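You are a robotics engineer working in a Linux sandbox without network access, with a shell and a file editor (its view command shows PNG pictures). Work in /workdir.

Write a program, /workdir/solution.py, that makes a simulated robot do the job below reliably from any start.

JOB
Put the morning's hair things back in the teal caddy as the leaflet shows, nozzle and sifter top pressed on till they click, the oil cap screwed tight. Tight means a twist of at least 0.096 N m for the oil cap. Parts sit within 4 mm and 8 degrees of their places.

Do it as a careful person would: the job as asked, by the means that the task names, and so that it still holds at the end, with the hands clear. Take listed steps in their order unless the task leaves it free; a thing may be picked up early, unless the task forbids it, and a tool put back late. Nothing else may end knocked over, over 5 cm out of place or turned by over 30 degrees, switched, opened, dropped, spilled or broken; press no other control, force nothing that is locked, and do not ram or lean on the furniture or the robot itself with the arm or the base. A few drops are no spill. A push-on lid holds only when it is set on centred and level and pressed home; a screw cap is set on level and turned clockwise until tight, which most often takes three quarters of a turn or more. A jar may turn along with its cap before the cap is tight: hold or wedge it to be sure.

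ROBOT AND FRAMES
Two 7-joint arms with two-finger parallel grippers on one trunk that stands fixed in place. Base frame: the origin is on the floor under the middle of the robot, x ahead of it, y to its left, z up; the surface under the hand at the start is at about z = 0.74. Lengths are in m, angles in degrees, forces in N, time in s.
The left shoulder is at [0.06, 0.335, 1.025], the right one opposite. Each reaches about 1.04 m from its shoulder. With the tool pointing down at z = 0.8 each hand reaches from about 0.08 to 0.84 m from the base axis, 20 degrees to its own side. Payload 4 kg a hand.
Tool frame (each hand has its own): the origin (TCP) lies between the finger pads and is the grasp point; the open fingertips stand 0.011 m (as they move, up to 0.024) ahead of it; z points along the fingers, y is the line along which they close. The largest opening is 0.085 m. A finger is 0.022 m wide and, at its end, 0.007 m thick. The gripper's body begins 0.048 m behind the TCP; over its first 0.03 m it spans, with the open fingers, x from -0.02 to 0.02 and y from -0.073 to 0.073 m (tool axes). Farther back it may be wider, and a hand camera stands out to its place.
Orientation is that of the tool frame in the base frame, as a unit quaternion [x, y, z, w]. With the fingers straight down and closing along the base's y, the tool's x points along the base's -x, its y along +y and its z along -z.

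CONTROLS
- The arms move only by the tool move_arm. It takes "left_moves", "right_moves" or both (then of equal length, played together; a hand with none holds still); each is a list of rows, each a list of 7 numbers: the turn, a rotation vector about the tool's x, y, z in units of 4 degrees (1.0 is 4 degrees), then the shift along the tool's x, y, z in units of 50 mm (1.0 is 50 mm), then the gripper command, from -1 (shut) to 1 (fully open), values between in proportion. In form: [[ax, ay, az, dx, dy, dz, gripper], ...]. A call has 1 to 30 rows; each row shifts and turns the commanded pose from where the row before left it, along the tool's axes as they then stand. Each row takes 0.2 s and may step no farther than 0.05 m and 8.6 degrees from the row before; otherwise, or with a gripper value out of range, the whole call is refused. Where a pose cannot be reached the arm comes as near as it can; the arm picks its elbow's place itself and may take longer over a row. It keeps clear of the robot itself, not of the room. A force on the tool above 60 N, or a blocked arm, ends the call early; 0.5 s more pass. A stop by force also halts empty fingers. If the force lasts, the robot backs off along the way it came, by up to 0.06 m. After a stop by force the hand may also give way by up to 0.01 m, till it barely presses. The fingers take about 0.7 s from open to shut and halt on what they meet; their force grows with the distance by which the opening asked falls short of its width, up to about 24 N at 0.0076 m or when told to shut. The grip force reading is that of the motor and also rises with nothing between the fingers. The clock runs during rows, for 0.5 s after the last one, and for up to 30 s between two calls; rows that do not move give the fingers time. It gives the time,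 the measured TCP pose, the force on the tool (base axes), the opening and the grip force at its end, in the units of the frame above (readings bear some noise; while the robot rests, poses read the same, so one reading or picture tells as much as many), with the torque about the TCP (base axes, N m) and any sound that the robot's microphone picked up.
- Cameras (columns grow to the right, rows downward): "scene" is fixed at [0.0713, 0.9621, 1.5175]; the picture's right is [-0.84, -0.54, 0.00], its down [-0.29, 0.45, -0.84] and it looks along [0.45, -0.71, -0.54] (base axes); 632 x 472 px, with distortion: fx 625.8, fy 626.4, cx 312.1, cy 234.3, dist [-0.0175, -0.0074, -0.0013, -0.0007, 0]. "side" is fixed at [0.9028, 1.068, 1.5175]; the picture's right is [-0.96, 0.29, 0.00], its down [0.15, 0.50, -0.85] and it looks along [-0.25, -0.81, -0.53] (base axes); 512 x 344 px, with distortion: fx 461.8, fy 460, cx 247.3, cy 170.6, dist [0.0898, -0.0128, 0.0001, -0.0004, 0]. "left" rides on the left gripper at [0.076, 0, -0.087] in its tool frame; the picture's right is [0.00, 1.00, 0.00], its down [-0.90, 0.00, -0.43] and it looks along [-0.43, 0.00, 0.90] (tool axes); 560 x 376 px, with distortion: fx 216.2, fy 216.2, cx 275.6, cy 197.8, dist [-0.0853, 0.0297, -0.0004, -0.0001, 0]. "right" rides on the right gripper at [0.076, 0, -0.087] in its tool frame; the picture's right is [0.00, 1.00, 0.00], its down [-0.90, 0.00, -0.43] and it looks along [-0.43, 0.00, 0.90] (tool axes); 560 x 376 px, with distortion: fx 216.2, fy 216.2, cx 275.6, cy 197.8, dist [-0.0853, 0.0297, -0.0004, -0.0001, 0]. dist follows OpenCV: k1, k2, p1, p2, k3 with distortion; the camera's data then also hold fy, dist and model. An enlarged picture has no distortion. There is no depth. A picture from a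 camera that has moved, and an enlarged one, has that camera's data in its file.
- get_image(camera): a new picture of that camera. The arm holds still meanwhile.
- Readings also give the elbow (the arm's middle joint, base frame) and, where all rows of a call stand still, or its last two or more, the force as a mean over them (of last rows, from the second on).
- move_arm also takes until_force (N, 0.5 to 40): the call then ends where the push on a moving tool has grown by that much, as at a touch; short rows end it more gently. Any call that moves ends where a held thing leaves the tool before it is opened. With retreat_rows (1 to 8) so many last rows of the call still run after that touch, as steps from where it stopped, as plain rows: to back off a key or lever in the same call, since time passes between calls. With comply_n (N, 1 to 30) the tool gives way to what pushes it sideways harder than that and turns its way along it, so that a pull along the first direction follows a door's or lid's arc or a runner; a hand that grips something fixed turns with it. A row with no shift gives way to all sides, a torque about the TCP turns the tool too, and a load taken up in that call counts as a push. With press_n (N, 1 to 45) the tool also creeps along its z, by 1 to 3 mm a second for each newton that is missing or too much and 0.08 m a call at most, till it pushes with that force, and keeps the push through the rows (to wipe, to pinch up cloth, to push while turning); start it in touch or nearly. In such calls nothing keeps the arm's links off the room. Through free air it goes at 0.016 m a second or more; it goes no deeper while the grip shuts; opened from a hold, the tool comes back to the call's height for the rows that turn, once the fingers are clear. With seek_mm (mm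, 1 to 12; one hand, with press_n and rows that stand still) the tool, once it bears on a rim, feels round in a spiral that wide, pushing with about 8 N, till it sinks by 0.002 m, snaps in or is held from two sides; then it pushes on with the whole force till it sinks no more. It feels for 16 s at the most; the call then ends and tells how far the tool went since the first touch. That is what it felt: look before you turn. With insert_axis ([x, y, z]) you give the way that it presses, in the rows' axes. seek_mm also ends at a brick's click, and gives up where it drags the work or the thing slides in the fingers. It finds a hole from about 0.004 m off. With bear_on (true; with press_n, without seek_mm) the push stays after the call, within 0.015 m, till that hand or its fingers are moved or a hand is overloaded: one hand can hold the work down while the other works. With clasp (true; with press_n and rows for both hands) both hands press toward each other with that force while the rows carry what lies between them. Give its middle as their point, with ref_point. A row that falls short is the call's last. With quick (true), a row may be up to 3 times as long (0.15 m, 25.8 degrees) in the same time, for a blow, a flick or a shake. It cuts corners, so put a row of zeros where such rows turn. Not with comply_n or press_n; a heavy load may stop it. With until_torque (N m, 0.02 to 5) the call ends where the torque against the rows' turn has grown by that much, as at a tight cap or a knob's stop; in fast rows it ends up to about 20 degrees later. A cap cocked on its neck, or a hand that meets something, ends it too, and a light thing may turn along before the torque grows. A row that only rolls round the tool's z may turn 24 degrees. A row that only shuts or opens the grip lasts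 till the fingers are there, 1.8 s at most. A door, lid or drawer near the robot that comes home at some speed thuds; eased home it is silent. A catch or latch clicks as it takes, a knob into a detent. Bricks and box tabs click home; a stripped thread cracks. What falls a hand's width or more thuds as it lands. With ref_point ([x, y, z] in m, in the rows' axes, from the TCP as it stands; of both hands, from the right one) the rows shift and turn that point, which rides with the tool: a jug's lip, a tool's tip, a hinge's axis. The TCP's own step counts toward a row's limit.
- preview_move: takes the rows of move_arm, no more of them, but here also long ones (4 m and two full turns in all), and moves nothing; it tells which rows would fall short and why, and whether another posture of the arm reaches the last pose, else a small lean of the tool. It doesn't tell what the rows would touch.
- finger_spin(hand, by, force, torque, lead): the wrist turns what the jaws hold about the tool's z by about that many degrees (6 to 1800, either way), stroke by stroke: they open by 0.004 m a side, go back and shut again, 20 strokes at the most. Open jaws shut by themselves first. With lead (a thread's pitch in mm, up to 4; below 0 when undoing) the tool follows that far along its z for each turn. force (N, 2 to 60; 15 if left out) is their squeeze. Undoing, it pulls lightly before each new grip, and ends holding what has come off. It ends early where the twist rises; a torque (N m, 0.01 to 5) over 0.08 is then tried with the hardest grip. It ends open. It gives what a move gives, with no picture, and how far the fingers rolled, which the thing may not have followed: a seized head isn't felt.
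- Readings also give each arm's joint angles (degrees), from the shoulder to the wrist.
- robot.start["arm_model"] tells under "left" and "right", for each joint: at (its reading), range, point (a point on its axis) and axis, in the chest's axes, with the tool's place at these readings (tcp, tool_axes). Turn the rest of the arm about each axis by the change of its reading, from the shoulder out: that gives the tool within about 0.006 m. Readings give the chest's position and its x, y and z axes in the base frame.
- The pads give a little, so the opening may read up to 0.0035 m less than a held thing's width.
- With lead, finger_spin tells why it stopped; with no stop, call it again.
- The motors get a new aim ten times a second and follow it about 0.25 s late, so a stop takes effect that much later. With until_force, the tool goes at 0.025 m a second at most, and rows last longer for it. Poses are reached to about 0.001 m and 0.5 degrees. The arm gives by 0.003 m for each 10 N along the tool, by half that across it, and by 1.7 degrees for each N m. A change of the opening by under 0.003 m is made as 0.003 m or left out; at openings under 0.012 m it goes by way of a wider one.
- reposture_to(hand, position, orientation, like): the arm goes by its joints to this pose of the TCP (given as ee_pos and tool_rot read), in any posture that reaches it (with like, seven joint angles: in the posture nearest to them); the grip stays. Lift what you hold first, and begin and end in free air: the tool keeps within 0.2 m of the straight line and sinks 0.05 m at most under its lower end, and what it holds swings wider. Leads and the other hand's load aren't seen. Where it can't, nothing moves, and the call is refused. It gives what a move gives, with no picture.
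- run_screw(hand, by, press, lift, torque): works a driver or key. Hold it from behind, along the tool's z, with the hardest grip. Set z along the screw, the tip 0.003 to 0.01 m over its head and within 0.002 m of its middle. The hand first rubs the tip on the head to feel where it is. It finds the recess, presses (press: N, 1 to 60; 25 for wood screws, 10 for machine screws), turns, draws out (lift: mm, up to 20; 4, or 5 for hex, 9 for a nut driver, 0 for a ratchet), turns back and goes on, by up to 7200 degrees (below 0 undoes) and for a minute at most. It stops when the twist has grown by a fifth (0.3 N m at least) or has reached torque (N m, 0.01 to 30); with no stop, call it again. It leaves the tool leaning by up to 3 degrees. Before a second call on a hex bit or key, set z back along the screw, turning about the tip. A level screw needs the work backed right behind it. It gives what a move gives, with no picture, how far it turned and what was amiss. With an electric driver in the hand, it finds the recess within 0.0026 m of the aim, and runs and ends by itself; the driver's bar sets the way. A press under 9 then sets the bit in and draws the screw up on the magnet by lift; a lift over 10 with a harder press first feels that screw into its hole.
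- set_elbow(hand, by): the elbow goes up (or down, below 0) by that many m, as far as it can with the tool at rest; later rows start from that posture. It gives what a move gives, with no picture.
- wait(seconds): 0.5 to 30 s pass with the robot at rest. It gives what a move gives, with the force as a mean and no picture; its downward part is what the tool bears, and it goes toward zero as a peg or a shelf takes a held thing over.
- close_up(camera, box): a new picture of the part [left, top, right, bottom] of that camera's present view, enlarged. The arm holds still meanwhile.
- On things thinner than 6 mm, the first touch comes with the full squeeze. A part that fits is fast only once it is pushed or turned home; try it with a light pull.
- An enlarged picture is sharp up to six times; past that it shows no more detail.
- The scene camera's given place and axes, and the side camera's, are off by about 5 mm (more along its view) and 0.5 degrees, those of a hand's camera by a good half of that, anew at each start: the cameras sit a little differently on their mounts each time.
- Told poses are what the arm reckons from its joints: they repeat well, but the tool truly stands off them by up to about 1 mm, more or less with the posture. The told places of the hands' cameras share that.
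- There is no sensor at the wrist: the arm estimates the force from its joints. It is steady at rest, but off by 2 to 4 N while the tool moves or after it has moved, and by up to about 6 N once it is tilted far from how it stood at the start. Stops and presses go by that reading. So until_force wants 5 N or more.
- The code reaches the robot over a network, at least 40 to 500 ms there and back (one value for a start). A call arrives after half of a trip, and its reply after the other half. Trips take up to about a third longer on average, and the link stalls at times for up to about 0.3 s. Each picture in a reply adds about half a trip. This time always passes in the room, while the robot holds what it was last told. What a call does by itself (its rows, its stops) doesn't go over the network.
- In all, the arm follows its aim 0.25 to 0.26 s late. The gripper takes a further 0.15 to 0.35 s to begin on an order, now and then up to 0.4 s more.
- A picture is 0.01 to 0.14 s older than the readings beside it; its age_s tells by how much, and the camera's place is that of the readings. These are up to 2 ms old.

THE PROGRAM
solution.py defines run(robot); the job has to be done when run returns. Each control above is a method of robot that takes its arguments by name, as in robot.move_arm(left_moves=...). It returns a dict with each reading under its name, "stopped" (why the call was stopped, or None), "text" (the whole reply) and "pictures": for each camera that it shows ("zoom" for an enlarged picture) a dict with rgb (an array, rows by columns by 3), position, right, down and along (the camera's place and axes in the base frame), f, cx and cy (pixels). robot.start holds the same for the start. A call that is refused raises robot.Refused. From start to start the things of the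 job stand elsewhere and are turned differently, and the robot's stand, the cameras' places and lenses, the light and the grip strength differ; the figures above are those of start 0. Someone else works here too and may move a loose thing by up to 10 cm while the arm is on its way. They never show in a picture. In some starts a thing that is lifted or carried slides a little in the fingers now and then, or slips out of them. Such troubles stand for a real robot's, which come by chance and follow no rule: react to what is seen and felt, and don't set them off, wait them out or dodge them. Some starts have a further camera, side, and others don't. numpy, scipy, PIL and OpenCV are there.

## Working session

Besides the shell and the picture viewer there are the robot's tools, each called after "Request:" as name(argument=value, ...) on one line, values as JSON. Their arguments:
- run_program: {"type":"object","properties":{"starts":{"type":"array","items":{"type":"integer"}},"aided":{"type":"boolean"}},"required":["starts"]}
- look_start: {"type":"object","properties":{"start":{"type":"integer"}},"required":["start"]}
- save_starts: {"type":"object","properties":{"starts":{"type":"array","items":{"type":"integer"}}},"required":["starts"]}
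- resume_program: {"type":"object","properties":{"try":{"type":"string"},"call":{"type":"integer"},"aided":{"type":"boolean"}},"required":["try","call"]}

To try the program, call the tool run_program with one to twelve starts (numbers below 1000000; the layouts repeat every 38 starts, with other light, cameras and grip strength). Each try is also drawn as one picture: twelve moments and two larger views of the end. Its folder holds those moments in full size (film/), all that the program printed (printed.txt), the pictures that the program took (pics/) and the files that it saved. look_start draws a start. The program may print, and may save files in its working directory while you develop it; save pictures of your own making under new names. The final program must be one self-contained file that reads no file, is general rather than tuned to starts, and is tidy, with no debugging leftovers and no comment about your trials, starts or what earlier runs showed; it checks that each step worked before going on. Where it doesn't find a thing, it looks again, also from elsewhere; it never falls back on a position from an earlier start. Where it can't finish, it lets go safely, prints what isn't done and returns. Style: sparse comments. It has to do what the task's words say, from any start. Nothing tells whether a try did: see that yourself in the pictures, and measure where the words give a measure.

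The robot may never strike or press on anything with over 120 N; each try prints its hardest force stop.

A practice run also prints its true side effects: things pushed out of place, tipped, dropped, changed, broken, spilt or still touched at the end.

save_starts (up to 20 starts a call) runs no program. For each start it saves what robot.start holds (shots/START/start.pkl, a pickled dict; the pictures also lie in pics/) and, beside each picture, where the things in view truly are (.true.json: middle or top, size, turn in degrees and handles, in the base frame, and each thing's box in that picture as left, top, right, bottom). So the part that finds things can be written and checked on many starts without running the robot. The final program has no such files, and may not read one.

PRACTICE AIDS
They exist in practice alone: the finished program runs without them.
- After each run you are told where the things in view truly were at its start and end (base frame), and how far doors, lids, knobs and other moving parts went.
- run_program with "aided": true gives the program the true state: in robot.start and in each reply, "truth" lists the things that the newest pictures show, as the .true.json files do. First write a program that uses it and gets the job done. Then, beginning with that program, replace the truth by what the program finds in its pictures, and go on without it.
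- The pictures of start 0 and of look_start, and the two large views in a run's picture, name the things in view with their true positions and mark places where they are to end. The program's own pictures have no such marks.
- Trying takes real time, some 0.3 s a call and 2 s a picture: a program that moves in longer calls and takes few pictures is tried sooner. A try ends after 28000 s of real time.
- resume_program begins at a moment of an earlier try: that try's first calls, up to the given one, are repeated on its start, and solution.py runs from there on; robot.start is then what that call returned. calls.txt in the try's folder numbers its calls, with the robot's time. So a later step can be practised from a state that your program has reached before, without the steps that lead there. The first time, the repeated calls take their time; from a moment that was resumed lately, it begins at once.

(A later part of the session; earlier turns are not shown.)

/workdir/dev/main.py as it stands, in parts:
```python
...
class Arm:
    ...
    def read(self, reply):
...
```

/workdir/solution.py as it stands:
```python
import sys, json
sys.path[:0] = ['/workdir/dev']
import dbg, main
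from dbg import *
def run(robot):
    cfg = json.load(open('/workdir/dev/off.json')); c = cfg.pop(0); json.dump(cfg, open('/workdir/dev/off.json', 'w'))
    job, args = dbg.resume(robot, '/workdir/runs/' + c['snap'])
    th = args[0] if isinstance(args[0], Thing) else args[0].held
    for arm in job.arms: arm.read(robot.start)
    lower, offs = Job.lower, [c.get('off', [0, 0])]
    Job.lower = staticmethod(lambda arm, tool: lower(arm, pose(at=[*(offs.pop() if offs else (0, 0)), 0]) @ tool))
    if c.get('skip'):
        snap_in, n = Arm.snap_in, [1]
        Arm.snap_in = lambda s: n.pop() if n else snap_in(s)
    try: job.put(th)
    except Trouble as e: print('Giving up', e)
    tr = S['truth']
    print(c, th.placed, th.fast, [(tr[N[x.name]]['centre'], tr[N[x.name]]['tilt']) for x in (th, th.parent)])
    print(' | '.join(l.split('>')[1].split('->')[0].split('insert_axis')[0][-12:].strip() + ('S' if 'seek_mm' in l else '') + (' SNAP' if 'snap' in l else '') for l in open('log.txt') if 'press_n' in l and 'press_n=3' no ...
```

```bash
cd /workdir; sed -n 1000,1480p dev/main.py
```

```text
        """The turn on its seat with which the held thing is best brought home, or None."""
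        spins = np.arange(0, 360, thing.symmetry)
        tools = thing.seat @ about(Z, spins) @ inv(thing.local)
        cost = self.rate_grips(arm, thing, tools, thing.top, thing.depth + HOVER, 0)
        cost += np.abs(np.nan_to_num(arm.natural(tools)[:, 6]) - arm.joints[6]) / 100
        return spins[cost.argmin()] if np.isfinite(cost.min()) else None

    def choose_stand(self, arm, thing, rest, fall):
        """Where and how turned to set the held thing down, so that it is easy to go on from there."""
        x, y = grid(np.arange(400, 640, 30), np.arange(-300, 360, 30))
        spots = pose(at=np.c_[x, y, np.zeros(len(x))])
        spots = spots[np.argsort(np.hypot(x - 470, y - np.clip(self.caddy.pose[Y, 3], -50, 100)))]
        places, options = {hand: self.rate_place(hand, thing) for hand in self.arms}, []
        for spin in np.arange(0, 360, 30):
            poses = spots @ about(Z, spin) @ rest
            skin = apply(poses, thing.skin)
            free = self.room(arm, skin, 0, [self.other(arm)])[0].min(1) > 30
            free &= box_distance(skin, self.board.boxes()[0]).min(1) > 20
            poses = poses[free & (skin[..., X].min(1) > 335)][:20]
            tools = along(Z, fall) @ poses @ inv(thing.local)
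            cost = self.rate_grips(arm, thing, tools, arm.grips, 25, np.arange(len(poses)) / 4)
            if np.isfinite(cost).any():
                T = poses[cost.argmin()]
                options.append((cost.min() + min(self.choose_pick(thing, T, places)[0], 3 * DETOUR), T))
        if not options:
            raise Trouble(f'there is no room to set the {thing.name} down')
        return min(options, key=lambda option: option[0])[1]

    def choose_push(self, thing):
        """The hand, and its poses before and after, for pushing a thing along the table to where it can be gripped."""
        heading, length, off, roll, lean = grid(range(0, 360, 15), (30, 70), (-8, 0, 8),
                                                range(0, 360, 90), (-20, 0, 20))
        skin, low = apply(thing.pose, thing.skin), apply(thing.pose, thing.points)[:, Z].min()
        lanes = pose(at=(*thing.centre[:2], max(low, TABLE))) @ about(Z, heading) @ along(Y, off)
        pushes = [lanes @ along(X, share * length) @ inv(lanes) for share in (0, 0.1, 0.3, 0.6, 1)]
        moved = apply(np.array(pushes), skin)
        gaps = np.minimum(self.room(self.arms[0], moved, 0, [thing, self.arms[1]])[0],
                          box_distance(moved, self.board.boxes()[0])).min(-1)
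        free = (gaps > np.minimum(gaps[0], 5) - 1.5).all(0) & (moved[-1, ..., X].min(1) > 335)
        cost = np.where(free, length / 20 + np.abs(off) / 2 + np.abs(lean) / 5 - np.minimum(gaps[-1], 40) / 4, np.inf)
        ahead, aside, _ = apply(inv(lanes), skin).T
        starts = (lanes @ along(X, np.min(ahead * (np.abs(aside) < 14), 0) - 16) @ along(Z, 1.5 + np.abs(lean) / 5)
                  @ about(Z, roll) @ about(Y, 180 + lean) @ along(Z, -fingertip(0)))
        costs = np.array([np.max([self.rate(arm, push @ starts, 0, [thing, self.other(arm)], cost=cost)
                                  for push in (along(Z, 100), *pushes[::2])], 0) for arm in self.arms])
        for k in np.argsort(costs.min(0))[:60]:
            if np.isfinite(costs[:, k].min()) and any(
                    np.isfinite(self.rate_pick(arm, thing, pushes[-1][k] @ thing.pose)).any() for arm in self.arms):
                return self.arms[costs[:, k].argmin()], starts[k], pushes[-1][k] @ starts[k]
        raise Trouble(f'neither hand can get at the {thing.name}')

    def choose_handover(self, giver, thing):
        """The giver's pose and the taker's grip for passing the thing from a side grip to a top grip, or None."""
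        taker, grips = self.other(giver), thing.top
        hand, holding = hand_spheres(grips.width + 2 * PLAY), hand_spheres(giver.opening)
        gaps = norm(apply(thing.local @ grips.poses, hand[:, :3])[:, :, None] - holding[:, :3], axis=-1)
        gaps = (gaps - hand[:, 3, None] - holding[:, 3]).min((1, 2))
        onward = self.rate_place(taker, thing) + np.where(gaps > 1, (np.maximum(0, 12 - gaps) / 3) ** 2, np.inf)
        tilt, heading, roll, x, y, z = grid((30, 50, 70, 90), (50, 90, 130), range(0, 360, 20),
                                            (450, 530), (-90, 0, 90), (860, 920, 1000))
        tools = pose(at=np.c_[x, y, z]) @ about(Z, -giver.side * heading) @ about(Y, 180 - tilt) @ about(Z, roll)
        # A low place well over the table is best, in case the thing slips.
        nearest = apply(tools @ thing.local, thing.skin)[..., X].min(1)
        own = self.rate(giver, tools, skip=[taker], cost=(z - 860) / 30 + np.maximum(0, 460 - nearest) / 30)
        own = self.rate(giver, tools @ along(Z, -120), 85, [taker], False, own)
        options = []
        for k in np.argsort(onward)[:6]:
            takes = tools @ thing.local @ grips.poses[k]
            cost = own + onward[k]
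            for back in (0, grips.back):
                cost = self.rate(taker, takes @ along(Z, -back), 85, [thing, giver], False, cost)
            options.append((cost.min(), tools[cost.argmin()], grips.poses[k]))
        cost, tool, grip = min(options, key=lambda option: option[0])
        return (tool, grip) if np.isfinite(cost) else None

    def choose_view(self, arm, point, distance, liking):
        """A tool pose from which the camera sees the point. liking: a cost from the rays and the joint angles."""
        spin, pitch, ahead, aside, farther = grid(range(0, 360, 20), (-25, 0, 25), (2, 16), (-30, 0, 30), (1, 1.3, 1.7))
        tools = about(Z, spin) @ about(Y, 180 + pitch)
        rays = np.c_[-np.tan(np.radians(ahead)), np.tan(np.radians(aside)), np.ones(len(spin))]
        rays = (tools[:, :3, :3] @ rays[..., None])[..., 0] / norm(rays, axis=1, keepdims=True)
        tools[:, :3, 3] = point - distance * farther[:, None] * rays - tools[:, :3, :3] @ arm.lens[:3, 3]
        joints = np.nan_to_num(arm.natural(tools))
        cost = liking(rays, joints) + 8 * (farther - 1) + np.abs(joints - arm.joints).max(1) / 100
        cost = self.rate(arm, tools, cost=cost + 10 * (tools[:, X, 3] < 300))
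        return cost.min(), tools[cost.argmin()]

    def choose_arc(self, thing):
        """The hand, its first grip and the angle for the longest easy clockwise stroke about the thing's axis."""
        grips, options = thing.top, []
        for arm in self.arms:
            tools = thing.seat @ grips.poses
            cost, rolls = self.rate_grips(arm, thing, tools, grips, 0, grips.cost), arm.natural(tools)[:, 6]
            for pitch in np.unique(grips.pitch):
                ring = np.flatnonzero(grips.pitch == pitch)[::-1]
                for first, length in zip(*grid(range(len(ring)), range(4, 15))):
                    arc = np.take(ring, range(first, first + length), mode='wrap')
                    if np.abs(np.diff(rolls[arc])).max() < 60:
                        options.append((cost[arc].max() + 100 / length, arm, arc))
        cost, arm, arc = min(options, key=lambda option: option[0], default=(np.inf, None, None))
        if np.isinf(cost):
            raise Trouble(f'neither hand can turn the {thing.name}')
        return arm, grips.poses[arc[0]], 15 * (len(arc) - 1)

    def route(self, arm, goal, opening):
        """Joint angles, row by row, for a way up, across and down to the goal."""
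        def raised(tool, height, reach):
            tool = along(Z, max(0, height - tool[Z, 3])) @ tool
            wrist = apply(tool, [arm.wrist])[0] - arm.shoulder
            beyond = 1 - np.sqrt(max(reach ** 2 - wrist[Z] ** 2, 200 ** 2)) / norm(wrist[:2])
            return pose(at=-max(0, beyond) * wrist * [1, 1, 0]) @ tool

        distance, angle = apart(arm.aim, goal)
        near = distance < 130 and angle < 30
        level = min(max(arm.aim[Z, 3], goal[Z, 3]), 960) if near or arm.held else 905
        best = -np.inf, None
        ways = [(800, -400)] if near or arm.held else []
        ways += [*product([722], (0, 30, 60, 100, 150)), *product((650, 560), (0, 50, 100, 160, 220))]
        for reach, rise in ways:
            stops = arm.natural(np.array([arm.aim, raised(arm.aim, level + rise, reach),
                                          raised(goal, level + rise, reach), goal]))
            stops[0] = np.where(np.isnan(stops[0]), arm.joints, stops[0])
            if np.isnan(stops).any():
                continue
            for k, like in (0, arm.joints), (1, stops[0]), (2, stops[3]):
                stops[k, 6] = like[6] + wrap(stops[k, 6] - like[6])
            joints = self.sampled(arm, stops, 20, 5)
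            tools = arm.forward(joints)[0]
            gap = np.minimum(*self.room(arm, *arm.spheres(joints, max(arm.opening, opening))))
            gone = np.r_[0, np.cumsum(np.dot((1, 2), apart(tools[:-1], tools[1:])))][:, None]
            needed = np.minimum(np.minimum(gap[0] + gone / 4, gap[-1] + (gone[-1] - gone) / 4), 25) - 3
            margin = min(np.min(gap - needed), -10 if np.isinf(arm.strain(stops[1:3])).any() else np.inf)
            if margin > best[0]:
                best = margin, stops
            if best[0] > 0:
                break
        if best[0] < -14:
            raise Trouble(f'there is no clear way for the {arm.name} hand')
        return self.sampled(arm, best[1], 30 if arm.held else 42, 7.6)

    @staticmethod
    def sampled(arm, stops, stride, turn):
        """Evenly spaced postures from stop to stop."""
        path = [stops[:1]]
        for a, b in zip(stops, stops[1:]):
            shares = np.linspace(0, 1, 13)
            tools = arm.forward(a + np.outer(shares, b - a))[0]
            distance, angle = apart(tools[:-1], tools[1:])
            gone = np.r_[0, np.cumsum(np.maximum(distance / stride, angle / turn))]
            marks = np.linspace(0, gone[-1], int(gone[-1] + 0.95) + 1)[1:]
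            path.append(a + np.outer(np.interp(marks, gone, shares), b - a))
        return np.vstack(path)


# ---------------------------------------------------------------- the job

class Job(Planner):
    def __init__(self, robot):
        super().__init__([Arm(robot, 'left'), Arm(robot, 'right')])
        self.robot = robot
        pictures = robot.start['pictures']
        self.fixed = [name for name in pictures if name not in ('left', 'right')]
        self.first = {name: View(picture, Camera(0.5 if name in self.fixed else 0.15), self.spheres())
                      for name, picture in pictures.items()}
        for arm in self.arms:
            arm.lens = inv(arm.pose) @ self.first[arm.name].told
        self.views = list(self.first.values())

    def spheres(self):
        centres, radii = zip(*(arm.spheres(load=False) for arm in self.arms))
        return np.vstack(centres), np.hstack(radii)

    def around(self, thing):
        return [(other, other.pose) for other in (self.caddy, *self.items)
                if other is not thing and other.local is not None]

    # Moving about

    def travel(self, arm, goal, opening=None):
        """Go to a pose through free air, with the other arm out of the way."""
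        self.park(self.other(arm))
        self.drive(arm, goal, opening)

    def park(self, arm):
        if arm.away > 20:
            joints = arm.natural(pose((0, 180, 0), arm.home))
            joints[6] = np.clip(arm.joints[6], -120, 120)
            self.drive(arm, arm.forward(joints)[0])

    def drive(self, arm, goal, opening=None):
        opening = arm.asked if opening is None else min(opening, 85)
        try:
            for _ in range(3):
                planned, arm.asked = self.route(arm, goal, opening), opening
                if self.play(arm, planned[1:]):
                    break
                arm.raise_elbow()
            arm.go(goal, 2.5)
        except Trouble:
            self.shunned.append((arm, goal))
            raise
        if abs(arm.opening - opening) > 3 and not arm.held:
            arm.grip(opening)

    def play(self, arm, planned):
        """Follow a route, lifting the elbow where it would stray; returns whether all of it was in reach."""
        least = 0
        while len(planned):
            tools, pivots, _ = arm.forward(planned)
            joints = arm.follow(tools)
            links = self.room(arm, *arm.spheres(joints))[0][:, -14:].min(1)
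            drift = norm(arm.forward(joints)[1][:, 3] - pivots[:, 3], axis=1)
            fine = (drift < 70) | ((drift < 125) & (links > 25) & np.isfinite(arm.strain(joints)))
            count = len(tools) if fine.all() else max(fine.argmin(), least)
            if least and links[:count].min() < min(0, links[0] - 5):
                arm.untwist()
                return False
            if count:
                arm.move(tools[:count])
                if arm.stopped:
                    raise Trouble(f'the {arm.name} arm was stopped on its way')
                if arm.fell_short:
                    return False
            planned, least = planned[count:], 5
            if len(planned):
                arm.raise_elbow()
        return True

    # Looking

    def look(self, name, points=None):
        """A picture from a camera, enlarged to the given points if there are any."""
        first, arm = self.first[name], next((arm for arm in self.arms if arm.name == name), None)
        if points is None:
            picture = self.robot.get_image(camera=name)['pictures'][name]
        else:
            lens = copy(first)
            lens.told = arm.pose @ arm.lens if arm else first.told
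            pixels = np.clip(lens.project(points), 0, lens.size)
            half = lens.size * np.clip(np.max(np.ptp(pixels, axis=0) / lens.size) * 0.55, 0.11, 0.5)
            centre = np.clip((pixels.min(0) + pixels.max(0)) / 2, half, lens.size - half)
            box = [int(value) for value in (*centre - half, *centre + half)]
            picture = self.robot.close_up(camera=name, box=box)['pictures']['zoom']
        if arm:
            arm.pose = camera_pose(picture) @ inv(arm.lens)
        return View(picture, first.camera, self.spheres())

    def look_at(self, name, thing, margin=12):
        points = apply(thing.pose, thing.skin if thing in self.items else thing.points)
        return self.look(name, np.vstack([points + way * margin for way in (*np.eye(3), *-np.eye(3))]))

    def look_from(self, point, distance, liking=lambda rays, joints: 0, arms=None):
        """Bring a hand's camera to bear on a point; returns that hand."""
        options = [(*self.choose_view(arm, point, distance, liking), arm) for arm in arms or self.arms if not arm.held]
        cost, tool, arm = min(options, key=lambda option: option[0] - option[2].side * point[Y] / 100)
        if np.isinf(cost):
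            raise Trouble('no camera can be brought to bear')
        self.travel(arm, tool, 85)
        return arm

    def sweep(self, point):
        """Enlarged pictures of the table around a point."""
        arm = self.look_from(point, 380)
        return [self.look(arm.name), self.look(arm.name, point + 170 * np.vstack([np.eye(3)[:2], -np.eye(3)[:2]]))]

    def search(self, thing, views, near=None):
        """Find a thing in these pictures, or else in new ones from all over the table."""
        spots = [np.array([x, y, TABLE]) for x in (450, 720) for y in (-400, -130, 130, 400)]
        near = self.caddy.centre if near is None and thing is not self.caddy else near
        if near is not None:
            spots = [np.r_[near[:2], TABLE]] + sorted(spots, key=lambda point: norm(point - near))
        for point in spots + [None]:
            score, T = spot(views, thing, self.possible(thing))
            if score > (0.3 if point is not None else 0.2):
                self.found(thing, T)
                return views
            if point is not None:
                thing.lost, views = True, views + self.sweep(point)
        raise Trouble(f'the {thing.name} was not found')

    def found(self, thing, T):
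        if thing is self.caddy and thing.local is not None and T[:3, X] @ thing.pose[:3, X] < 0:
            T = T @ about(Z, 180)
        thing.base, thing.local, thing.lost = None, T, False
        if thing in self.items:
            thing.facing_known = not thing.printed

    def possible(self, thing):
        def allowed(T):
            centre = (T @ thing.middle)[:3, 3]
            taken = any(norm(centre - other.centre) < 18 for other, _ in self.around(thing) if not other.lost)
            if self.board.local is not None and thing in self.items:
                beyond = min(box_distance(np.r_[centre[:2], TABLE + 3], under.boxes()[0])
                             for under in (self.board, self.caddy))
                raised = apply(T, thing.points)[:, Z].min() > TABLE + 3
                taken |= beyond > 8 if raised else beyond < -2 and thing.colour is not None
            return on_table(T) and not taken and (centre[X] < self.extent[1, X] + 110 or not self.surveyed)
        return allowed

    def calibrate(self):
        """Find the caddy and look at it from several sides, to learn how each camera sits on its mount."""
        caddy = self.caddy
        self.views = self.search(caddy, self.views)
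        close = []
        for arm in sorted(self.arms, key=lambda arm: arm.side * caddy.pose[Y, 3]):
            for roll in np.sign(arm.joints[6]) * np.array([125, 45, -45, -125]):
                self.look_from(caddy.centre, 330, lambda rays, joints: ((joints[:, 6] - roll) / 25) ** 2 + sum(
                    3 * np.exp(-angle_between(rays, caddy.centre - view.eye) / 20)
                    for view in close if view.camera is self.first[arm.name].camera), [arm])
                self.views.append(self.look(arm.name))
                close.append(self.look_at(arm.name, caddy, 8))
        for arm in self.arms:
            self.park(arm)
        close += [self.look_at(name, caddy, 40) for name in self.fixed]
        self.measure_mounts(close)

    def measure_mounts(self, views):
        """Fit the caddy to each picture, then its pose and the cameras' mounts to all of these fits."""
        caddy, spread = self.caddy, (5, 5, 2, 0.4, 0.4, 2)

        def fitted(view, T):
            trials = [(climb([view], caddy, T)[1], spread, 0), (T, spread, 0), (T, (9, 9, 0.3, 0.1, 0.1, 0.7), 0)]
            T = best_fit([view], caddy, trials)
            T = best_fit([view], caddy, [(T, spread, 0), (T, (2, 2, 4, 0.7, 0.7, 0.7), 0)])
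            return edge_match([view], caddy, T), T

        starts = climb(self.views, caddy, caddy.pose)[1] @ about(Z, [0, 180])
        start = max(starts, key=lambda T: sum(fitted(view, T)[0] for view in views[:8:2]))
        matches, poses = zip(*(fitted(view, start) for view in views))
        corners = np.transpose(grid((-120, 0, 120), (-70, 70), (14, 50)))
        seen = [(view, view.project(apply(T, corners))) for view, T, match in zip(views, poses, matches)
                if match > 0.65 * np.median(matches)]

        def misses(x):
            caddy.pose = start @ pose((0, 0, x[2]), (x[0], x[1], 0))
            for first, error in zip(self.first.values(), x[3:].reshape(-1, 6)):
                first.camera.mount = pose(0.35 * error[:3], 3.5 * error[3:])
            return np.r_[x[3:], np.ravel([(view.project(apply(caddy.pose, corners)) - pixels)
                                          / view.scale(caddy.centre) for view, pixels in seen])]

        misses(least_squares(misses, np.zeros(3 + 6 * len(self.first)), loss='soft_l1').x)

    def survey(self):
        for y in (-230, 280):
            self.views += self.sweep(np.array([620, y, TABLE]))
        for thing in self.board, *self.items:
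            self.views = self.search(thing, self.views)
        self.fence_in(self.caddy, self.board, *self.items)

    def notice(self, views):
        """Catch up with loose things that are no longer where they were."""
        for thing in self.caddy, *self.items:
            if thing.base is None and sum(evidence(view, thing, thing.pose)[1] for view in views) > 0.4:
                old, allowed = support(views, thing, thing.pose), self.possible(thing)
                if old < 0.25:
                    score, T = spot(views, thing, lambda T: allowed(T) and norm(T[:3, 3] - thing.pose[:3, 3]) < 140)
                    if score > max(0.33, old + 0.2) and norm((T @ thing.middle)[:3, 3] - thing.centre) > 20:
                        self.found(thing, T)

    def find_again(self, thing):
        near = thing.centre
        views = self.sweep(np.r_[near[:2], TABLE]) + [self.look(name) for name in self.fixed]
        if thing is self.caddy:
            self.search(thing, views, near)
            self.measure_caddy()
            return
        if norm((near - thing.seat[:3, 3])[:2]) < 30:
            thing.pose = pose(at=thing.seat[:3, 3]) @ upright(thing.pose * [1, 1, 1, 0])
            if self.height_in_seat(thing, [self.look_at(name, thing, 20) for name in self.watchers()], 0.5) is not None:
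                self.settle(thing)
                return
        self.search(thing, views, near)

    def watchers(self):
        """The fixed cameras, and that of the hand that has last been sent out."""
        return [max(self.arms, key=lambda arm: arm.away).name, *self.fixed]

    def measure(self, thing, views):
        """Fit the thing to close pictures, trying the other ways in which it may rest there unless it fits well."""
        others = self.around(thing)

        def fitted(T):
            turn = 12 if thing.step else 3 * (thing.grips_at(T) is thing.side) + 0.01
            trials = [(T, (3, 3, 0.4, 0.15, 0.15, turn), 0), (T, (3, 3, 3, 3, 3, turn), 0.1)]
            T = best_fit(views, thing, trials, pose(at=(T @ thing.middle)[:3, 3]), others)
            return min(edge_match([view], thing, T, others) for view in views), T

        colour, T = climb(views, thing, thing.pose)
        match, T = fitted(T)
        place = pose(at=(*thing.centre[:2], apply(thing.pose, thing.points)[:, Z].min() - TABLE))
        rivals = []
        if thing.step == 360:
            heading = np.degrees(np.arctan2(-T[X, Z], T[Y, Z]))
            rivals += [place @ about(Z, heading + way) @ rests[0] for rests in thing.rests for way in (0, 180)]
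        if match < 0.7 and colour < 0.8:
            rivals += [place @ rest for rests in thing.rests[:2] for rest in rests[::4]]
        for score, rival in sorted((climb(views, thing, rival) for rival in rivals), key=lambda pair: -pair[0])[:3]:
            better, rival = fitted(rival) if score > colour - 0.1 else (0, None)
            if better > match + 0.08:
                alike = rival @ about(Z, np.arange(0, 360, thing.step or 5))
                angles = apart(T, alike)[1]
                match, T = better, alike[angles.argmin()]
                thing.facing_known &= angles.min() < 15 or not thing.printed
        flipped = self.other_end(thing, T, views)
        if flipped is not None:
            match, T = fitted(flipped)
        colour = support(views, thing, T)
        if colour < 0.2 or match < (0.25 if colour > 0.55 else 0.4):
            thing.lost = True
            raise Trouble(f'the {thing.name} is not where it was thought to be')
        thing.pose = along(Z, max(0, TABLE - apply(T, thing.points)[:, Z].min())) @ T

    def other_end(self, thing, T, views):
        """The pose of a round thing that has fallen, if it is shown to be the other way round than T; else None."""
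        if not thing.fallen or thing.step or len(thing.rests) < 3:
            return None
        radii = norm(thing.tinted[:, :2], axis=1)
        heights = thing.tinted[radii > 0.85 * radii.max(), Z]
        others, pivot = self.around(thing), along(Z, (heights.min() + heights.max()) / 2)
        flipped = fit(views, thing, T @ pivot @ about(X, 180) @ inv(pivot), (2, 2, 2, 1, 1, 0.01), others=others)

        def score(T):
            if thing.plain < len(thing.parts):
                # The jar's glass hardly shows, but what is in it does.
                axis = apply(T, np.outer(range(6, 36), (0, 0, 1)))
                return min(np.mean([view.at(view.smooth, view.project(axis)).std(0) for view in views]), 0.3) + 0.5
            # An open end has more edges, so it is harder to match.
            facing = np.cos(np.radians(angle_between(T[:3, Z], thing.centre - views[-1].eye)))
            return edge_match(views, thing, T, others) + 0.03 * facing * bool(thing.joint)

        above = apply(flipped, thing.points)[:, Z].min() > TABLE - 6
        return flipped if above and score(flipped) > max(score(T), 0.6) else None

    def read_label(self, bottle, views):
        """Turn the bottle's frame so that its labels are on its front and back."""
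        x, z = np.meshgrid(np.arange(-12, 12.5), np.arange(37, 71))
        votes = 0
        for view, quarter in product(views, range(4)):
            T = bottle.pose @ about(Z, 90 * quarter)
            points = apply(T, np.c_[x.ravel(), np.full(x.size, -20.2), z.ravel()])
            facing = np.cos(np.radians(angle_between(-T[:3, Y], view.eye - points.mean(0))))
            seen = view.visible(points, self.around(bottle))
            if facing > 0.25 and seen.mean() > 0.6 and view.scale(bottle.centre) > 1.5:
                green = view.at(view.smooth, view.project(points))[:, 1].reshape(x.shape)
                detail = np.abs(green - cv2.GaussianBlur(green, (0, 0), 3)).ravel()[seen].mean()
                votes += (-1) ** quarter * facing * np.clip(np.log(detail / 0.035), -1, 1)
        bottle.pose = bottle.pose @ about(Z, 90 * (votes < 0))
        bottle.facing_known = abs(votes) > 0.2

    def read_print(self, shaker, views):
        """Turn the shaker's frame so that its flower is at the front, or else its least seen side."""
        angles = np.arange(0, 360, 2)
        spin, z = grid(angles, np.arange(57, 77.5))
        outward = np.c_[np.sin(np.radians(spin)), -np.cos(np.radians(spin)), np.zeros(len(z))]
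        points = apply(shaker.pose, 21 * outward + np.outer(z, (0, 0, 1)))
        ink, weight = np.zeros((2, len(z)))
        for view in views:
            facing = np.cos(np.radians(angle_between(outward @ shaker.pose[:3, :3].T, view.eye - points)))
            seen = (facing > 0.2) & view.visible(points, self.around(shaker))
            red, green, _ = (view.at(view.rgb, view.project(points)) / view.camera.white + 10).T
            share = seen * (facing - 0.2) * min(view.scale(shaker.centre), 2) ** 2
            ink, weight = ink + share * np.clip((red / green - 1.12) / 0.12, 0, 1), weight + share
        ink, weight = (values.reshape(len(angles), -1).mean(1) for values in (ink / (weight + 0.005), weight))
        peak = angles[gaussian_filter1d(ink, 6, mode='wrap').argmax()]
        offsets = wrap(angles - peak)
        near = np.abs(offsets) < 29
        found = ink[near].mean() > 0.2
        shaker.facing_known = found and weight[near].min() > 0.25
        turn = (peak + np.average(offsets[near], weights=ink[near]) if found
                else angles[gaussian_filter1d(weight, 15, mode='wrap').argmin()])
        shaker.pose = shaker.pose @ about(Z, turn)

    def find_front(self, thing):
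        """Look at a printed thing from the side until its print has been read."""
        read, views = self.read_label if thing.step else self.read_print, []
        if not thing.placed:
            read(thing, [self.look_at(name, thing, 20) for name in self.fixed])
        for _ in range(4):
            fronts = -(thing.pose @ about(Z, np.arange(0, 360, thing.step or 360)))[:, :3, Y]
            arm = self.look_from(thing.centre, 210, lambda rays, joints: (
                25 * np.maximum((rays @ fronts.T).min(1) + 0.6, 0)
```

```bash
cd /workdir; sed -n 1480,1960p dev/main.py
```

```text
                25 * np.maximum((rays @ fronts.T).min(1) + 0.6, 0)
                + sum(6 * np.exp(-angle_between(rays, thing.centre - view.eye) / 20) for view in views)))
            before = thing.centre
            if not thing.placed:
                self.notice([self.look(arm.name), self.look('scene')])
            views = views * int(norm(thing.centre - before) < 5) + [self.look_at(arm.name, thing, 20)]
            if thing.placed:
                thing.pose = fit(views[-1:], thing, thing.pose, (1, 1, 0.5, 0.2, 0.2, 1), others=self.around(thing))
            else:
                self.measure(thing, views[-2:])
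            read(thing, views)
            if thing.facing_known:
                return

    def measure_turn(self, thing):
        """Find how a thing is turned in its seat by looking down along it."""
        top = (thing.pose @ along(Z, thing.height))[:3, 3]
        arm = self.look_from(top, 170, lambda rays, joints: angle_between(rays, [0, 0, -1]) / 3)
        views = [self.look_at(name, thing) for name in (arm.name, *self.fixed)]
        thing.pose = fit(views, thing, thing.pose, (0.7, 0.7, 0.5, 0.7, 0.7, 6), thing.pose, self.around(thing))

    def views_of_held(self, arm, view=None):
        names = self.fixed + [self.other(arm).name] * int(self.other(arm).away > 60)
        return [view or self.look_at(arm.name, arm.held)] + [self.look_at(name, arm.held, 35) for name in names]

    def measure_held(self, arm, views):
        """Fit the held thing between the pads; returns how far it has slid, which the pictures must show clearly."""
        thing, others, before = arm.held, self.around(arm.held), arm.held.pose
        down = arm.pose[:3, Y] * arm.pose[Z, Y] - [0, 0, 1]
        sunk = max(pose(at=np.outer(range(0, 32, 2), down)) @ before,
                   key=lambda T: edge_match(views, thing, T, others, slack=1))
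        trials = [(T, (s, 0.4, s, 0.4, s, 0.6), handicap)
                  for T, s, handicap in ((before, 1, 0), (before, 4, 0.05), (sunk, 2, 0.1))]
        thing.pose = best_fit(views, thing, trials, arm.pose, others)
        return norm((thing.pose @ inv(before) @ arm.pose - arm.pose)[:3, 3])

    def measure_caddy(self):
        """Follow the caddy if it has been pushed a little; returns the pictures."""
        caddy = self.caddy
        views = [self.look_at(name, caddy, 110) for name in self.watchers()]
        trials = [(caddy.pose, (s, s, 0.3, 0.01, 0.01, s / 2), handicap) for s, handicap in ((2, 0), (7, 0.03))]
        caddy.pose = best_fit(views, caddy, trials, others=self.around(caddy))
        return views

    def measure_seat(self, thing, views):
        """Fit the caddy to the first of these close pictures, the others to the caddy, and the parent to all."""
        caddy, parent = self.caddy, thing.parent
        caddy.pose = fit(views[:1], caddy, caddy.pose, (2, 2, 0.6, 0.05, 0.05, 0.3), thing.seat, self.around(caddy))
        if edge_match(views[:1], caddy, caddy.pose, self.around(caddy)) < 0.3:
            caddy.lost = True
            raise Trouble('the caddy is not where it was')
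        for view in views[1:]:
            align(view, caddy, thing.seat[:3, 3], self.around(caddy))
        if parent is not caddy:
            T = upright(parent.pose)
            parent.pose = fit(views, parent, T, (0.6, 0.6, 0.2, 0.15, 0.15, 1), T, self.around(parent))

    # Handling

    def inspect(self, thing):
        """Look closely from above and from the hand's place before the grip; returns the hand and its grip."""
        views = []
        for _ in range(5):
            if not views and not thing.facing_known:
                self.find_front(thing)
            cost, arm, grips, grip = self.choose_pick(thing, thing.pose)
            if np.isinf(cost):
                self.make_room(thing)
                raise Trouble(f'the {thing.name} could not be gripped where it was')
            hover, opening = thing.pose @ grip @ along(Z, -grips.back), grips.width + 2 * PLAY
            if not views:
                shifts = np.array([(-65, 0, -30), (-45, 55, -30), (-45, -55, -30), (0, 75, -20), (0, -75, -20),
                                   (-65, 0, -70), (0, 75, -70), (0, -75, -70), (60, 0, -20), (0, 0, -60), (0, 0, 0)])
                tools = hover @ pose(at=shifts)
                self.travel(arm, tools[self.rate(arm, tools, 85, [self.other(arm)], cost=np.arange(11)).argmin()], 85)
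                before = thing.pose
                self.notice([self.look(arm.name), self.look('scene')])
                if thing.pose is before:
                    views = [self.look_at(arm.name, thing, 22)]
                    self.measure(thing, views)
                continue
            self.travel(arm, hover, max(opening, 70))
            views = views[:1] + [self.look_at(arm.name, thing)]
            before = thing.pose
            self.measure(thing, views)
            # The same grip serves if the thing's frame has only been turned by the measurement.
            tools = thing.pose @ grips.poses
            distance, angle = apart(before @ grip, tools)
            k = np.argmin(distance + angle)
            if grips is thing.grips_at(thing.pose) and distance[k] + angle[k] < 30:
                cost = self.rate_pick(arm, thing, thing.pose)
                if np.isfinite(cost[k]):
                    return arm, grips, grips.poses[k]
        raise Trouble(f'no good grip on the {thing.name} was found')

    def make_room(self, thing):
        """Look again at a thing that cannot be gripped, and if need be push it into the open with shut fingers."""
        self.measure(thing, [self.look_at(self.look_from(thing.centre, 220).name, thing, 22)])
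        self.fence_in(thing)
        if np.isinf(self.choose_pick(thing, thing.pose)[0]):
            arm, start, end = self.choose_push(thing)
            self.travel(arm, along(Z, 100) @ start, 0)
            arm.go(along(Z, 30) @ start)
            if arm.feel(start) < 3:
                arm.feel(end, 10)
            arm.move([along(Z, 100) @ arm.aim], 25)
            thing.lost = True

    def close_on(self, arm, thing, grips, grip):
        tool = thing.pose @ grip
        arm.asked = grips.width + 2 * PLAY
        arm.move([tool @ along(Z, -grips.back + 8)])
        arm.go(tool @ along(Z, -grips.back + 12), 0.8)
        if arm.feel(tool) > 3:
            self.shunned.append((arm, tool))
            raise Trouble(f'the fingers met something on their way to the {thing.name}')
        arm.grip(0)
        if abs(arm.opening - grips.width) > 4:
            thing.lost = not thing.placed
            raise Trouble(f'the fingers did not close on the {thing.name}')
        arm.grips, arm.width = grips, arm.opening

    def take(self, arm, thing):
        """From now on the thing rides between the pads, which have centred it."""
        thing.ride_on(arm)
        arm.held = thing
        gripped = 0, 0, np.clip(inv(thing.local)[Z, 3], 0, thing.height)
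        thing.local = along(Y, -apply(thing.local, [gripped])[0, Y]) @ thing.local

    def pick(self, thing):
        arm, grips, grip = self.inspect(thing)
        lift = self.lift(thing, thing.pose)
        self.close_on(arm, thing, grips, grip)
        self.take(arm, thing)
        gripped = arm.aim
        arm.move(along(Z, [4, lift]) @ gripped, 15)
        if self.measure_held(arm, self.views_of_held(arm)) > 8:
            arm.feel(gripped, 6)
            self.release(arm)
            thing.lost = True
            raise Trouble(f'the {thing.name} slid in the fingers')

    def release(self, arm):
        width, back = arm.grips.width, arm.grips.back
        if arm.held:
            arm.let_go()
        arm.grip(width + 2 * PLAY)
        arm.move([arm.aim @ along(Z, -8), arm.aim @ along(Z, -back)], 25)

    def set_down(self, arm):
        thing = arm.held
        self.measure_held(arm, self.views_of_held(arm))
        # Of the ways in which it can rest, take the one that keeps the tool most nearly upright.
        rests = np.vstack([rests[0] @ about(Z, np.arange(0, 360, thing.step or 5)) for rests in thing.rests])
        rest = rests[(rests @ inv(thing.local))[:, Z, Z].argmin()]
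        # Where the fingers stand out below it, it has to fall the last bit.
        hand = hand_spheres(arm.opening)
        fall = max(0, TABLE + 2 - np.min(apply(rest @ inv(thing.local), hand[:, :3])[:, Z] - hand[:, 3]))
        T = self.choose_stand(arm, thing, rest, fall)
        self.travel(arm, along(Z, 25 + fall) @ T @ inv(thing.local))
        self.measure_held(arm, self.views_of_held(arm))
        arm.feel(along(Z, fall or -3) @ T @ inv(thing.local), 6)
        self.release(arm)
        thing.pose = T

    def hand_over(self, giver, tool, grip):
        thing, taker = giver.held, self.other(giver)
        self.travel(giver, tool)
        views = self.views_of_held(giver)
        self.measure_held(giver, views)
        self.drive(taker, thing.pose @ grip @ along(Z, -thing.top.back), max(thing.top.width + 2 * PLAY, 50))
        views = [self.look_at(taker.name, thing), views[0]]
        thing.pose = best_fit(views, thing, [(thing.pose, (1.5, 1.5, 1.5, 0.7, 0.7, 0.7), 0),
                                             (thing.pose, (3, 3, 3, 3, 3, 8), 0.15)])
        if edge_match(views[:1], thing, thing.pose) < 0.25:
            thing.lost = True
            raise Trouble(f'the {thing.name} is not held as it was thought to be')
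        flipped = self.other_end(thing, thing.pose, views[:1]) if thing.joint else None
        if flipped is not None:
            thing.pose = flipped
            raise Trouble(f'the {thing.name} is held by its top')
        self.close_on(taker, thing, thing.top, grip)
        giver.held = None
        self.take(taker, thing)
        giver.grip(giver.grips.width + 40)
        giver.move([giver.aim @ along(Z, -70)], 25)
        taker.rest()
        taker.check_hold()
        views = [self.look_at(arm.name, thing) for arm in (giver, taker)]
        thing.pose = fit(views, thing, thing.pose, (2, 0.7, 2, 1, 2, 1), taker.pose)
        giver.move([giver.aim @ along(Z, -50)], 25)
        self.park(giver)

    def bring_helper(self, arm):
        """Bring the free hand's camera to bear on the held thing's foot, from across the other camera's view."""
        helper, foot = self.other(arm), arm.held.pose[:3, 3]
        cost, tool = self.choose_view(helper, foot, 250, lambda rays, joints: 40 * (1 - np.abs(rays @ arm.pose[:3, Y])))
        if np.isfinite(cost):
            self.drive(helper, tool, 85)

    def insert(self, arm, spin):
        thing = arm.held

        def tool(height):
            return along(Z, height) @ upright(thing.seat) @ about(Z, spin) @ inv(thing.local)

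        self.travel(arm, tool(thing.depth + HOVER))
        if thing.misses:
            self.bring_helper(arm)
        for height in HOVER, 8:
            arm.go(tool(thing.depth + height))
            mouth = apply(thing.seat, np.transpose(grid((-45, 45), (-45, 45), (thing.snug,))))
            foot = apply(thing.pose, thing.skin[thing.skin[:, Z] < 90])
            views = self.views_of_held(arm, self.look(arm.name, np.vstack([mouth, foot])))
            self.measure_seat(thing, views)
            self.measure_held(arm, views)
        arm.heard = ''
        if not self.lower(arm, tool(0)):
            thing.misses += 1
            arm.move([tool(thing.depth + HOVER)], 15)
            raise Trouble(f'the {thing.name} did not go in')
        height = max(thing.pose[Z, 3] - thing.seat[Z, 3], 0) if thing.joint == 'screw' else 0
        self.release(arm)
        thing.pose = upright(thing.seat) @ about(Z, spin) @ along(Z, height)
        self.settle(thing)
        thing.fast |= thing.joint == 'click' and arm.clicked
        self.check_seated(arm, thing)

    @staticmethod
    def lower(arm, tool):
        """Bring the held thing down on its seat, where the tool will be at this pose; returns whether it went in."""
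        thing, seek = arm.held, min(3 + 2 * arm.held.misses, 7)

        def short():
            return arm.pose[Z, 3] - tool[Z, 3]

        # A screw cap that catches on the nozzle is tried a little to each side; the rest feel round on the rim.
        asides = [about(Z, a) @ along(X, r) @ about(Z, -a) for r in (1.3, 2.6) for a in range(0, 360, 60)]
        for aside in [np.eye(4)] + asides * (thing.joint == 'screw'):
            arm.go(aside @ along(Z, thing.snug + 4) @ tool, 0.5)
            arm.feel(aside @ along(Z, -2) @ tool, 7, 6)
            if short() < thing.snug - 3:
                break
        if thing.joint == 'click':
            on_rim = short() > 4 and not arm.clicked and arm.press(26, seek) - tool[Z, 3] > thing.snug - 1.2
            if on_rim and not arm.clicked:
                return False
            arm.snap_in()
            return True
        if short() > 8 and thing.joint is None:
            arm.press(10, seek)
        for _ in range(3):
            if 4 < short() < thing.snug - 3:
                arm.feel(along(Z, -short() - 2) @ arm.aim, 10, 6)
        return short() < (thing.snug - 3 if thing.joint else 8)

    @staticmethod
    def settle(thing):
        thing.ride_on(thing.parent)
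        thing.lost, thing.placed, thing.fast = False, True, thing.joint is None

    def height_in_seat(self, thing, views, least):
        """How far over its seat the thing is, or None if its edges and its colour do not show it there."""
        others = self.around(thing)
        askew = 5 if thing.joint == 'click' and not thing.fast else 0.7
        T = fit(views, thing, thing.pose, (0.7, 0.7, 3 if thing.joint else 1, askew, askew, 1.5), thing.pose, others)
        shown = any(edge_match([view], thing, T, others) > least and evidence(view, thing, T)[0] > 0.15
                    for view in views)
        return T[Z, 3] - thing.seat[Z, 3] if shown and norm((T - thing.seat)[:2, 3]) < 4 else None

    def check_seated(self, arm, thing):
        views = [self.look_at(arm.name, thing, 20)]
        height = self.height_in_seat(thing, views, 0.4)
        if height is None:
            height = self.height_in_seat(thing, views + [self.look_at(name, thing, 20) for name in self.fixed], 0.3)
        if height is None:
            thing.ride_on(None)
            thing.lost, thing.placed = True, False
            raise Trouble(f'the {thing.name} does not sit in its place')
        return height

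    def grip_in_seat(self, thing, turns):
        """Grip a thing in the caddy so that it can be given these turns; returns the hand and its grip."""
        grips = thing.top
        costs = {arm: np.max([self.rate_grips(arm, thing, T @ grips.poses, grips, 0, grips.cost)
                              for T in thing.pose @ turns], 0) for arm in self.arms}
        arm = min(costs, key=lambda arm: costs[arm].min())
        grip = grips.poses[costs[arm].argmin()]
        self.travel(arm, thing.pose @ grip @ along(Z, -grips.back), 70)
        self.measure_seat(thing, [self.look_at(arm.name, thing, 45)])
        self.check_seated(arm, thing)
        arm.heard = ''
        self.close_on(arm, thing, grips, grip)
        return arm, grip

    def true_up(self, thing):
        """Check which way a thing in the caddy faces, and set that right."""
        for _ in range(5):
            if thing.printed:
                self.find_front(thing)
            else:
                self.measure_turn(thing)
            error = wrap(turn_of(inv(thing.seat) @ thing.pose)[Z], thing.symmetry)
            if abs(error) < 3.5 or not thing.facing_known:
                thing.pose = thing.seat
                return
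            if not thing.swivels:
                thing.placed = False
                thing.ride_on(None)
                raise Trouble(f'the {thing.name} faces the wrong way')
            turns = about(Z, np.linspace(0, np.clip(-error, -60, 60), 5))
            arm, grip = self.grip_in_seat(thing, turns)
            arm.move(thing.pose @ turns @ grip)
            self.release(arm)
            thing.pose = thing.pose @ turns[-1]
        raise Trouble(f'the {thing.name} could not be turned to the front')

    def press_home(self, thing):
        """Take a new grip on a push-on part that has not clicked, and press again."""
        thing.pose = thing.seat @ along(Z, 2)
        arm, _ = self.grip_in_seat(thing, [np.eye(4)])
        self.shunned.append((arm, arm.pose))
        arm.snap_in()
        self.release(arm)
        thing.pose, thing.fast = thing.seat, arm.clicked
        self.check_seated(arm, thing)
        if not thing.fast:
            raise Trouble(f'the {thing.name} did not click')

    def screw(self, cap):
        """Turn the cap clockwise, stroke by stroke, until it bears a twist well over the one asked for."""
        arm, grip, span = self.choose_arc(cap)
        self.travel(arm, cap.seat @ grip @ along(Z, -cap.top.back), 60)
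        self.measure_seat(cap, [self.look_at(arm.name, cap, 45)])
        sunk, width = np.clip(-self.check_seated(arm, cap), 0, 5), cap.top.width
        seat, firm, slack = upright(cap.seat), 0, []

        def stroke(angles):
            return seat @ along(Z, -np.minimum(sunk + angles * THREAD / 360, 5.5)) @ about(Z, -angles) @ grip

        arm.asked = width + 2 * PLAY
        arm.feel(stroke(0))
        for _ in range(2400 // span):
            arm.go(stroke(0), 1.2)
            slack.append(arm.torque[Z])
            arm.grip(firm)
            if abs(arm.opening - width) > 4:
                raise Trouble('the fingers did not close on the oil cap')
            if arm.squeeze > 30:
                firm = width - 6.7
                arm.grip(firm)
            arm.move(stroke(np.linspace(0, span - 25, span // 8)[1:]), until_torque=0.2)
            gone, twists = wrap(-turn_of(arm.pose @ inv(stroke(0)))[Z] - 120) + 120, []
            # The torque reading is coarse, so it takes the mean of several small twists to tell.
            tight = bool(arm.stopped) or sunk >= 5
            while tight and len(twists) < 6:
                gone += 7
                arm.move([stroke(gone)])
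                twists.append(arm.torque[Z] - np.mean(slack))
                tight = len(twists) < 3 or np.mean(twists) > 1.5 * TIGHT
            arm.grip(width + 2 * PLAY)
            slack.append(arm.torque[Z])
            sunk = min(sunk + gone * THREAD / 360, 5)
            if tight and sunk > 3:
                break
            arm.move(seat @ along(Z, -sunk) @ about(Z, np.linspace(-gone, 0, int(gone / 8) + 2)[1:]) @ grip)
        else:
            raise Trouble('the oil cap did not get tight')
        arm.move([arm.aim @ along(Z, -cap.top.back)], 25)
        cap.pose = cap.seat @ along(Z, -5)
        self.measure_caddy()
        if self.check_seated(arm, cap) > -2:
            raise Trouble('the oil cap has not run down its thread')
        cap.fast = True

    def advance(self, thing):
        """Do the next thing that brings an item nearer to its place; returns whether it is there."""
        arm = next((arm for arm in self.arms if arm.held), None)
        if thing.lost and arm:
            self.set_down(arm)
        elif self.caddy.lost or thing.lost:
            self.find_again(self.caddy if self.caddy.lost else thing)
        elif thing.placed and thing.fast:
            if thing.printed or thing.swivels:
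                self.true_up(thing)
            elif thing.joint and thing.parent.swivels:
                self.true_up(thing.parent)
            return True
        elif thing.placed and thing.joint == 'screw':
            self.screw(thing)
        elif thing.placed:
            self.press_home(thing)
        elif arm is None:
            self.pick(thing)
        else:
            self.carry_on(arm, thing)
        return False

    def carry_on(self, arm, thing):
        """Seat the held thing, pass it to the other hand, or set it down for a better grip."""
        if arm.grips is not thing.top:
            handover = self.choose_handover(arm, thing)
            if handover:
                return self.hand_over(arm, *handover)
        elif thing.facing_known:
            spin = self.choose_seat(arm, thing)
            if spin is not None:
                return self.insert(arm, spin)
        return self.set_down(arm)

    def recover(self):
        """Open the empty hands and draw them back, and lift a held thing off whatever it has met."""
        for arm in sorted(self.arms, key=lambda arm: bool(arm.held)):
            if arm.held:
                if arm.force[Z] > 4:
                    arm.move([along(Z, 25) @ arm.aim], 15)
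                self.measure_held(arm, self.views_of_held(arm))
            elif arm.away > 60:
                arm.grip(max(arm.opening + 14, 40))
                arm.move([arm.aim @ along(Z, -60)], 20)

    def put(self, thing):
        for attempt in range(10):
            try:
                if attempt:
                    self.recover()
                if any(self.advance(thing) for _ in range(12)):
                    return
            except (Trouble, self.robot.Refused) as trouble:
                print(f'Trouble: {trouble}.')
        raise Trouble(f'the {thing.name} could not be put back')

    def lay_aside(self, arm):
        """Get a held thing onto the table in any way."""
        try:
            self.set_down(arm)
        except Trouble:
            if arm.held:
                arm.feel(along(Z, TABLE - arm.aim[Z, 3]) @ arm.aim)
                self.release(arm)

    def withdraw(self):
        self.recover()
        for arm in sorted(self.arms, key=lambda arm: not arm.held):
            if arm.held:
                self.lay_aside(arm)
            self.park(arm)

    def review(self):
        """A last look at everything that has been put back."""
        self.look_from(self.caddy.centre + [0, 0, 50], 330)
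        views = self.measure_caddy()
        for thing in self.items:
            covered = any(item.parent is thing.parent and item.joint == 'screw' for item in self.items)
            if not (covered and thing.joint == 'click') and self.height_in_seat(thing, views, 0.25) is None:
                thing.placed = False

    def do(self):
        self.calibrate()
        self.survey()
        for thing in self.items:
            self.put(thing)
        self.review()


def run(robot):
    job = Job(robot)
    for step in job.do, job.withdraw:
        try:
            step()
        except Exception as error:  # whatever went wrong, the hands still have to let go and draw back
            print(f'Giving up: {error}.')
    undone = [item.name for item in job.items if not (item.placed and item.fast)]
    print('Not done: ' + ', '.join(undone) + '.' if undone else 'Everything is back in the caddy.')
```

```bash
cd /workdir; cp dev/main.py solution.py; cp dev/main.py dev/v5.py; python -m pyflakes solution.py 2>&1 | head; python -c "import ast;ast.parse(open('solution.py').read());print('ok')"; grep -n "open(\|import " solution.py
```

```text
python3.13: No module named pyflakes
ok
5:from copy import copy
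6:from itertools import product
8:import cv2
9:import numpy as np
10:from numpy.linalg import inv, norm
11:from scipy.ndimage import gaussian_filter1d
12:from scipy.optimize import least_squares
13:from scipy.spatial.transform import Rotation
```

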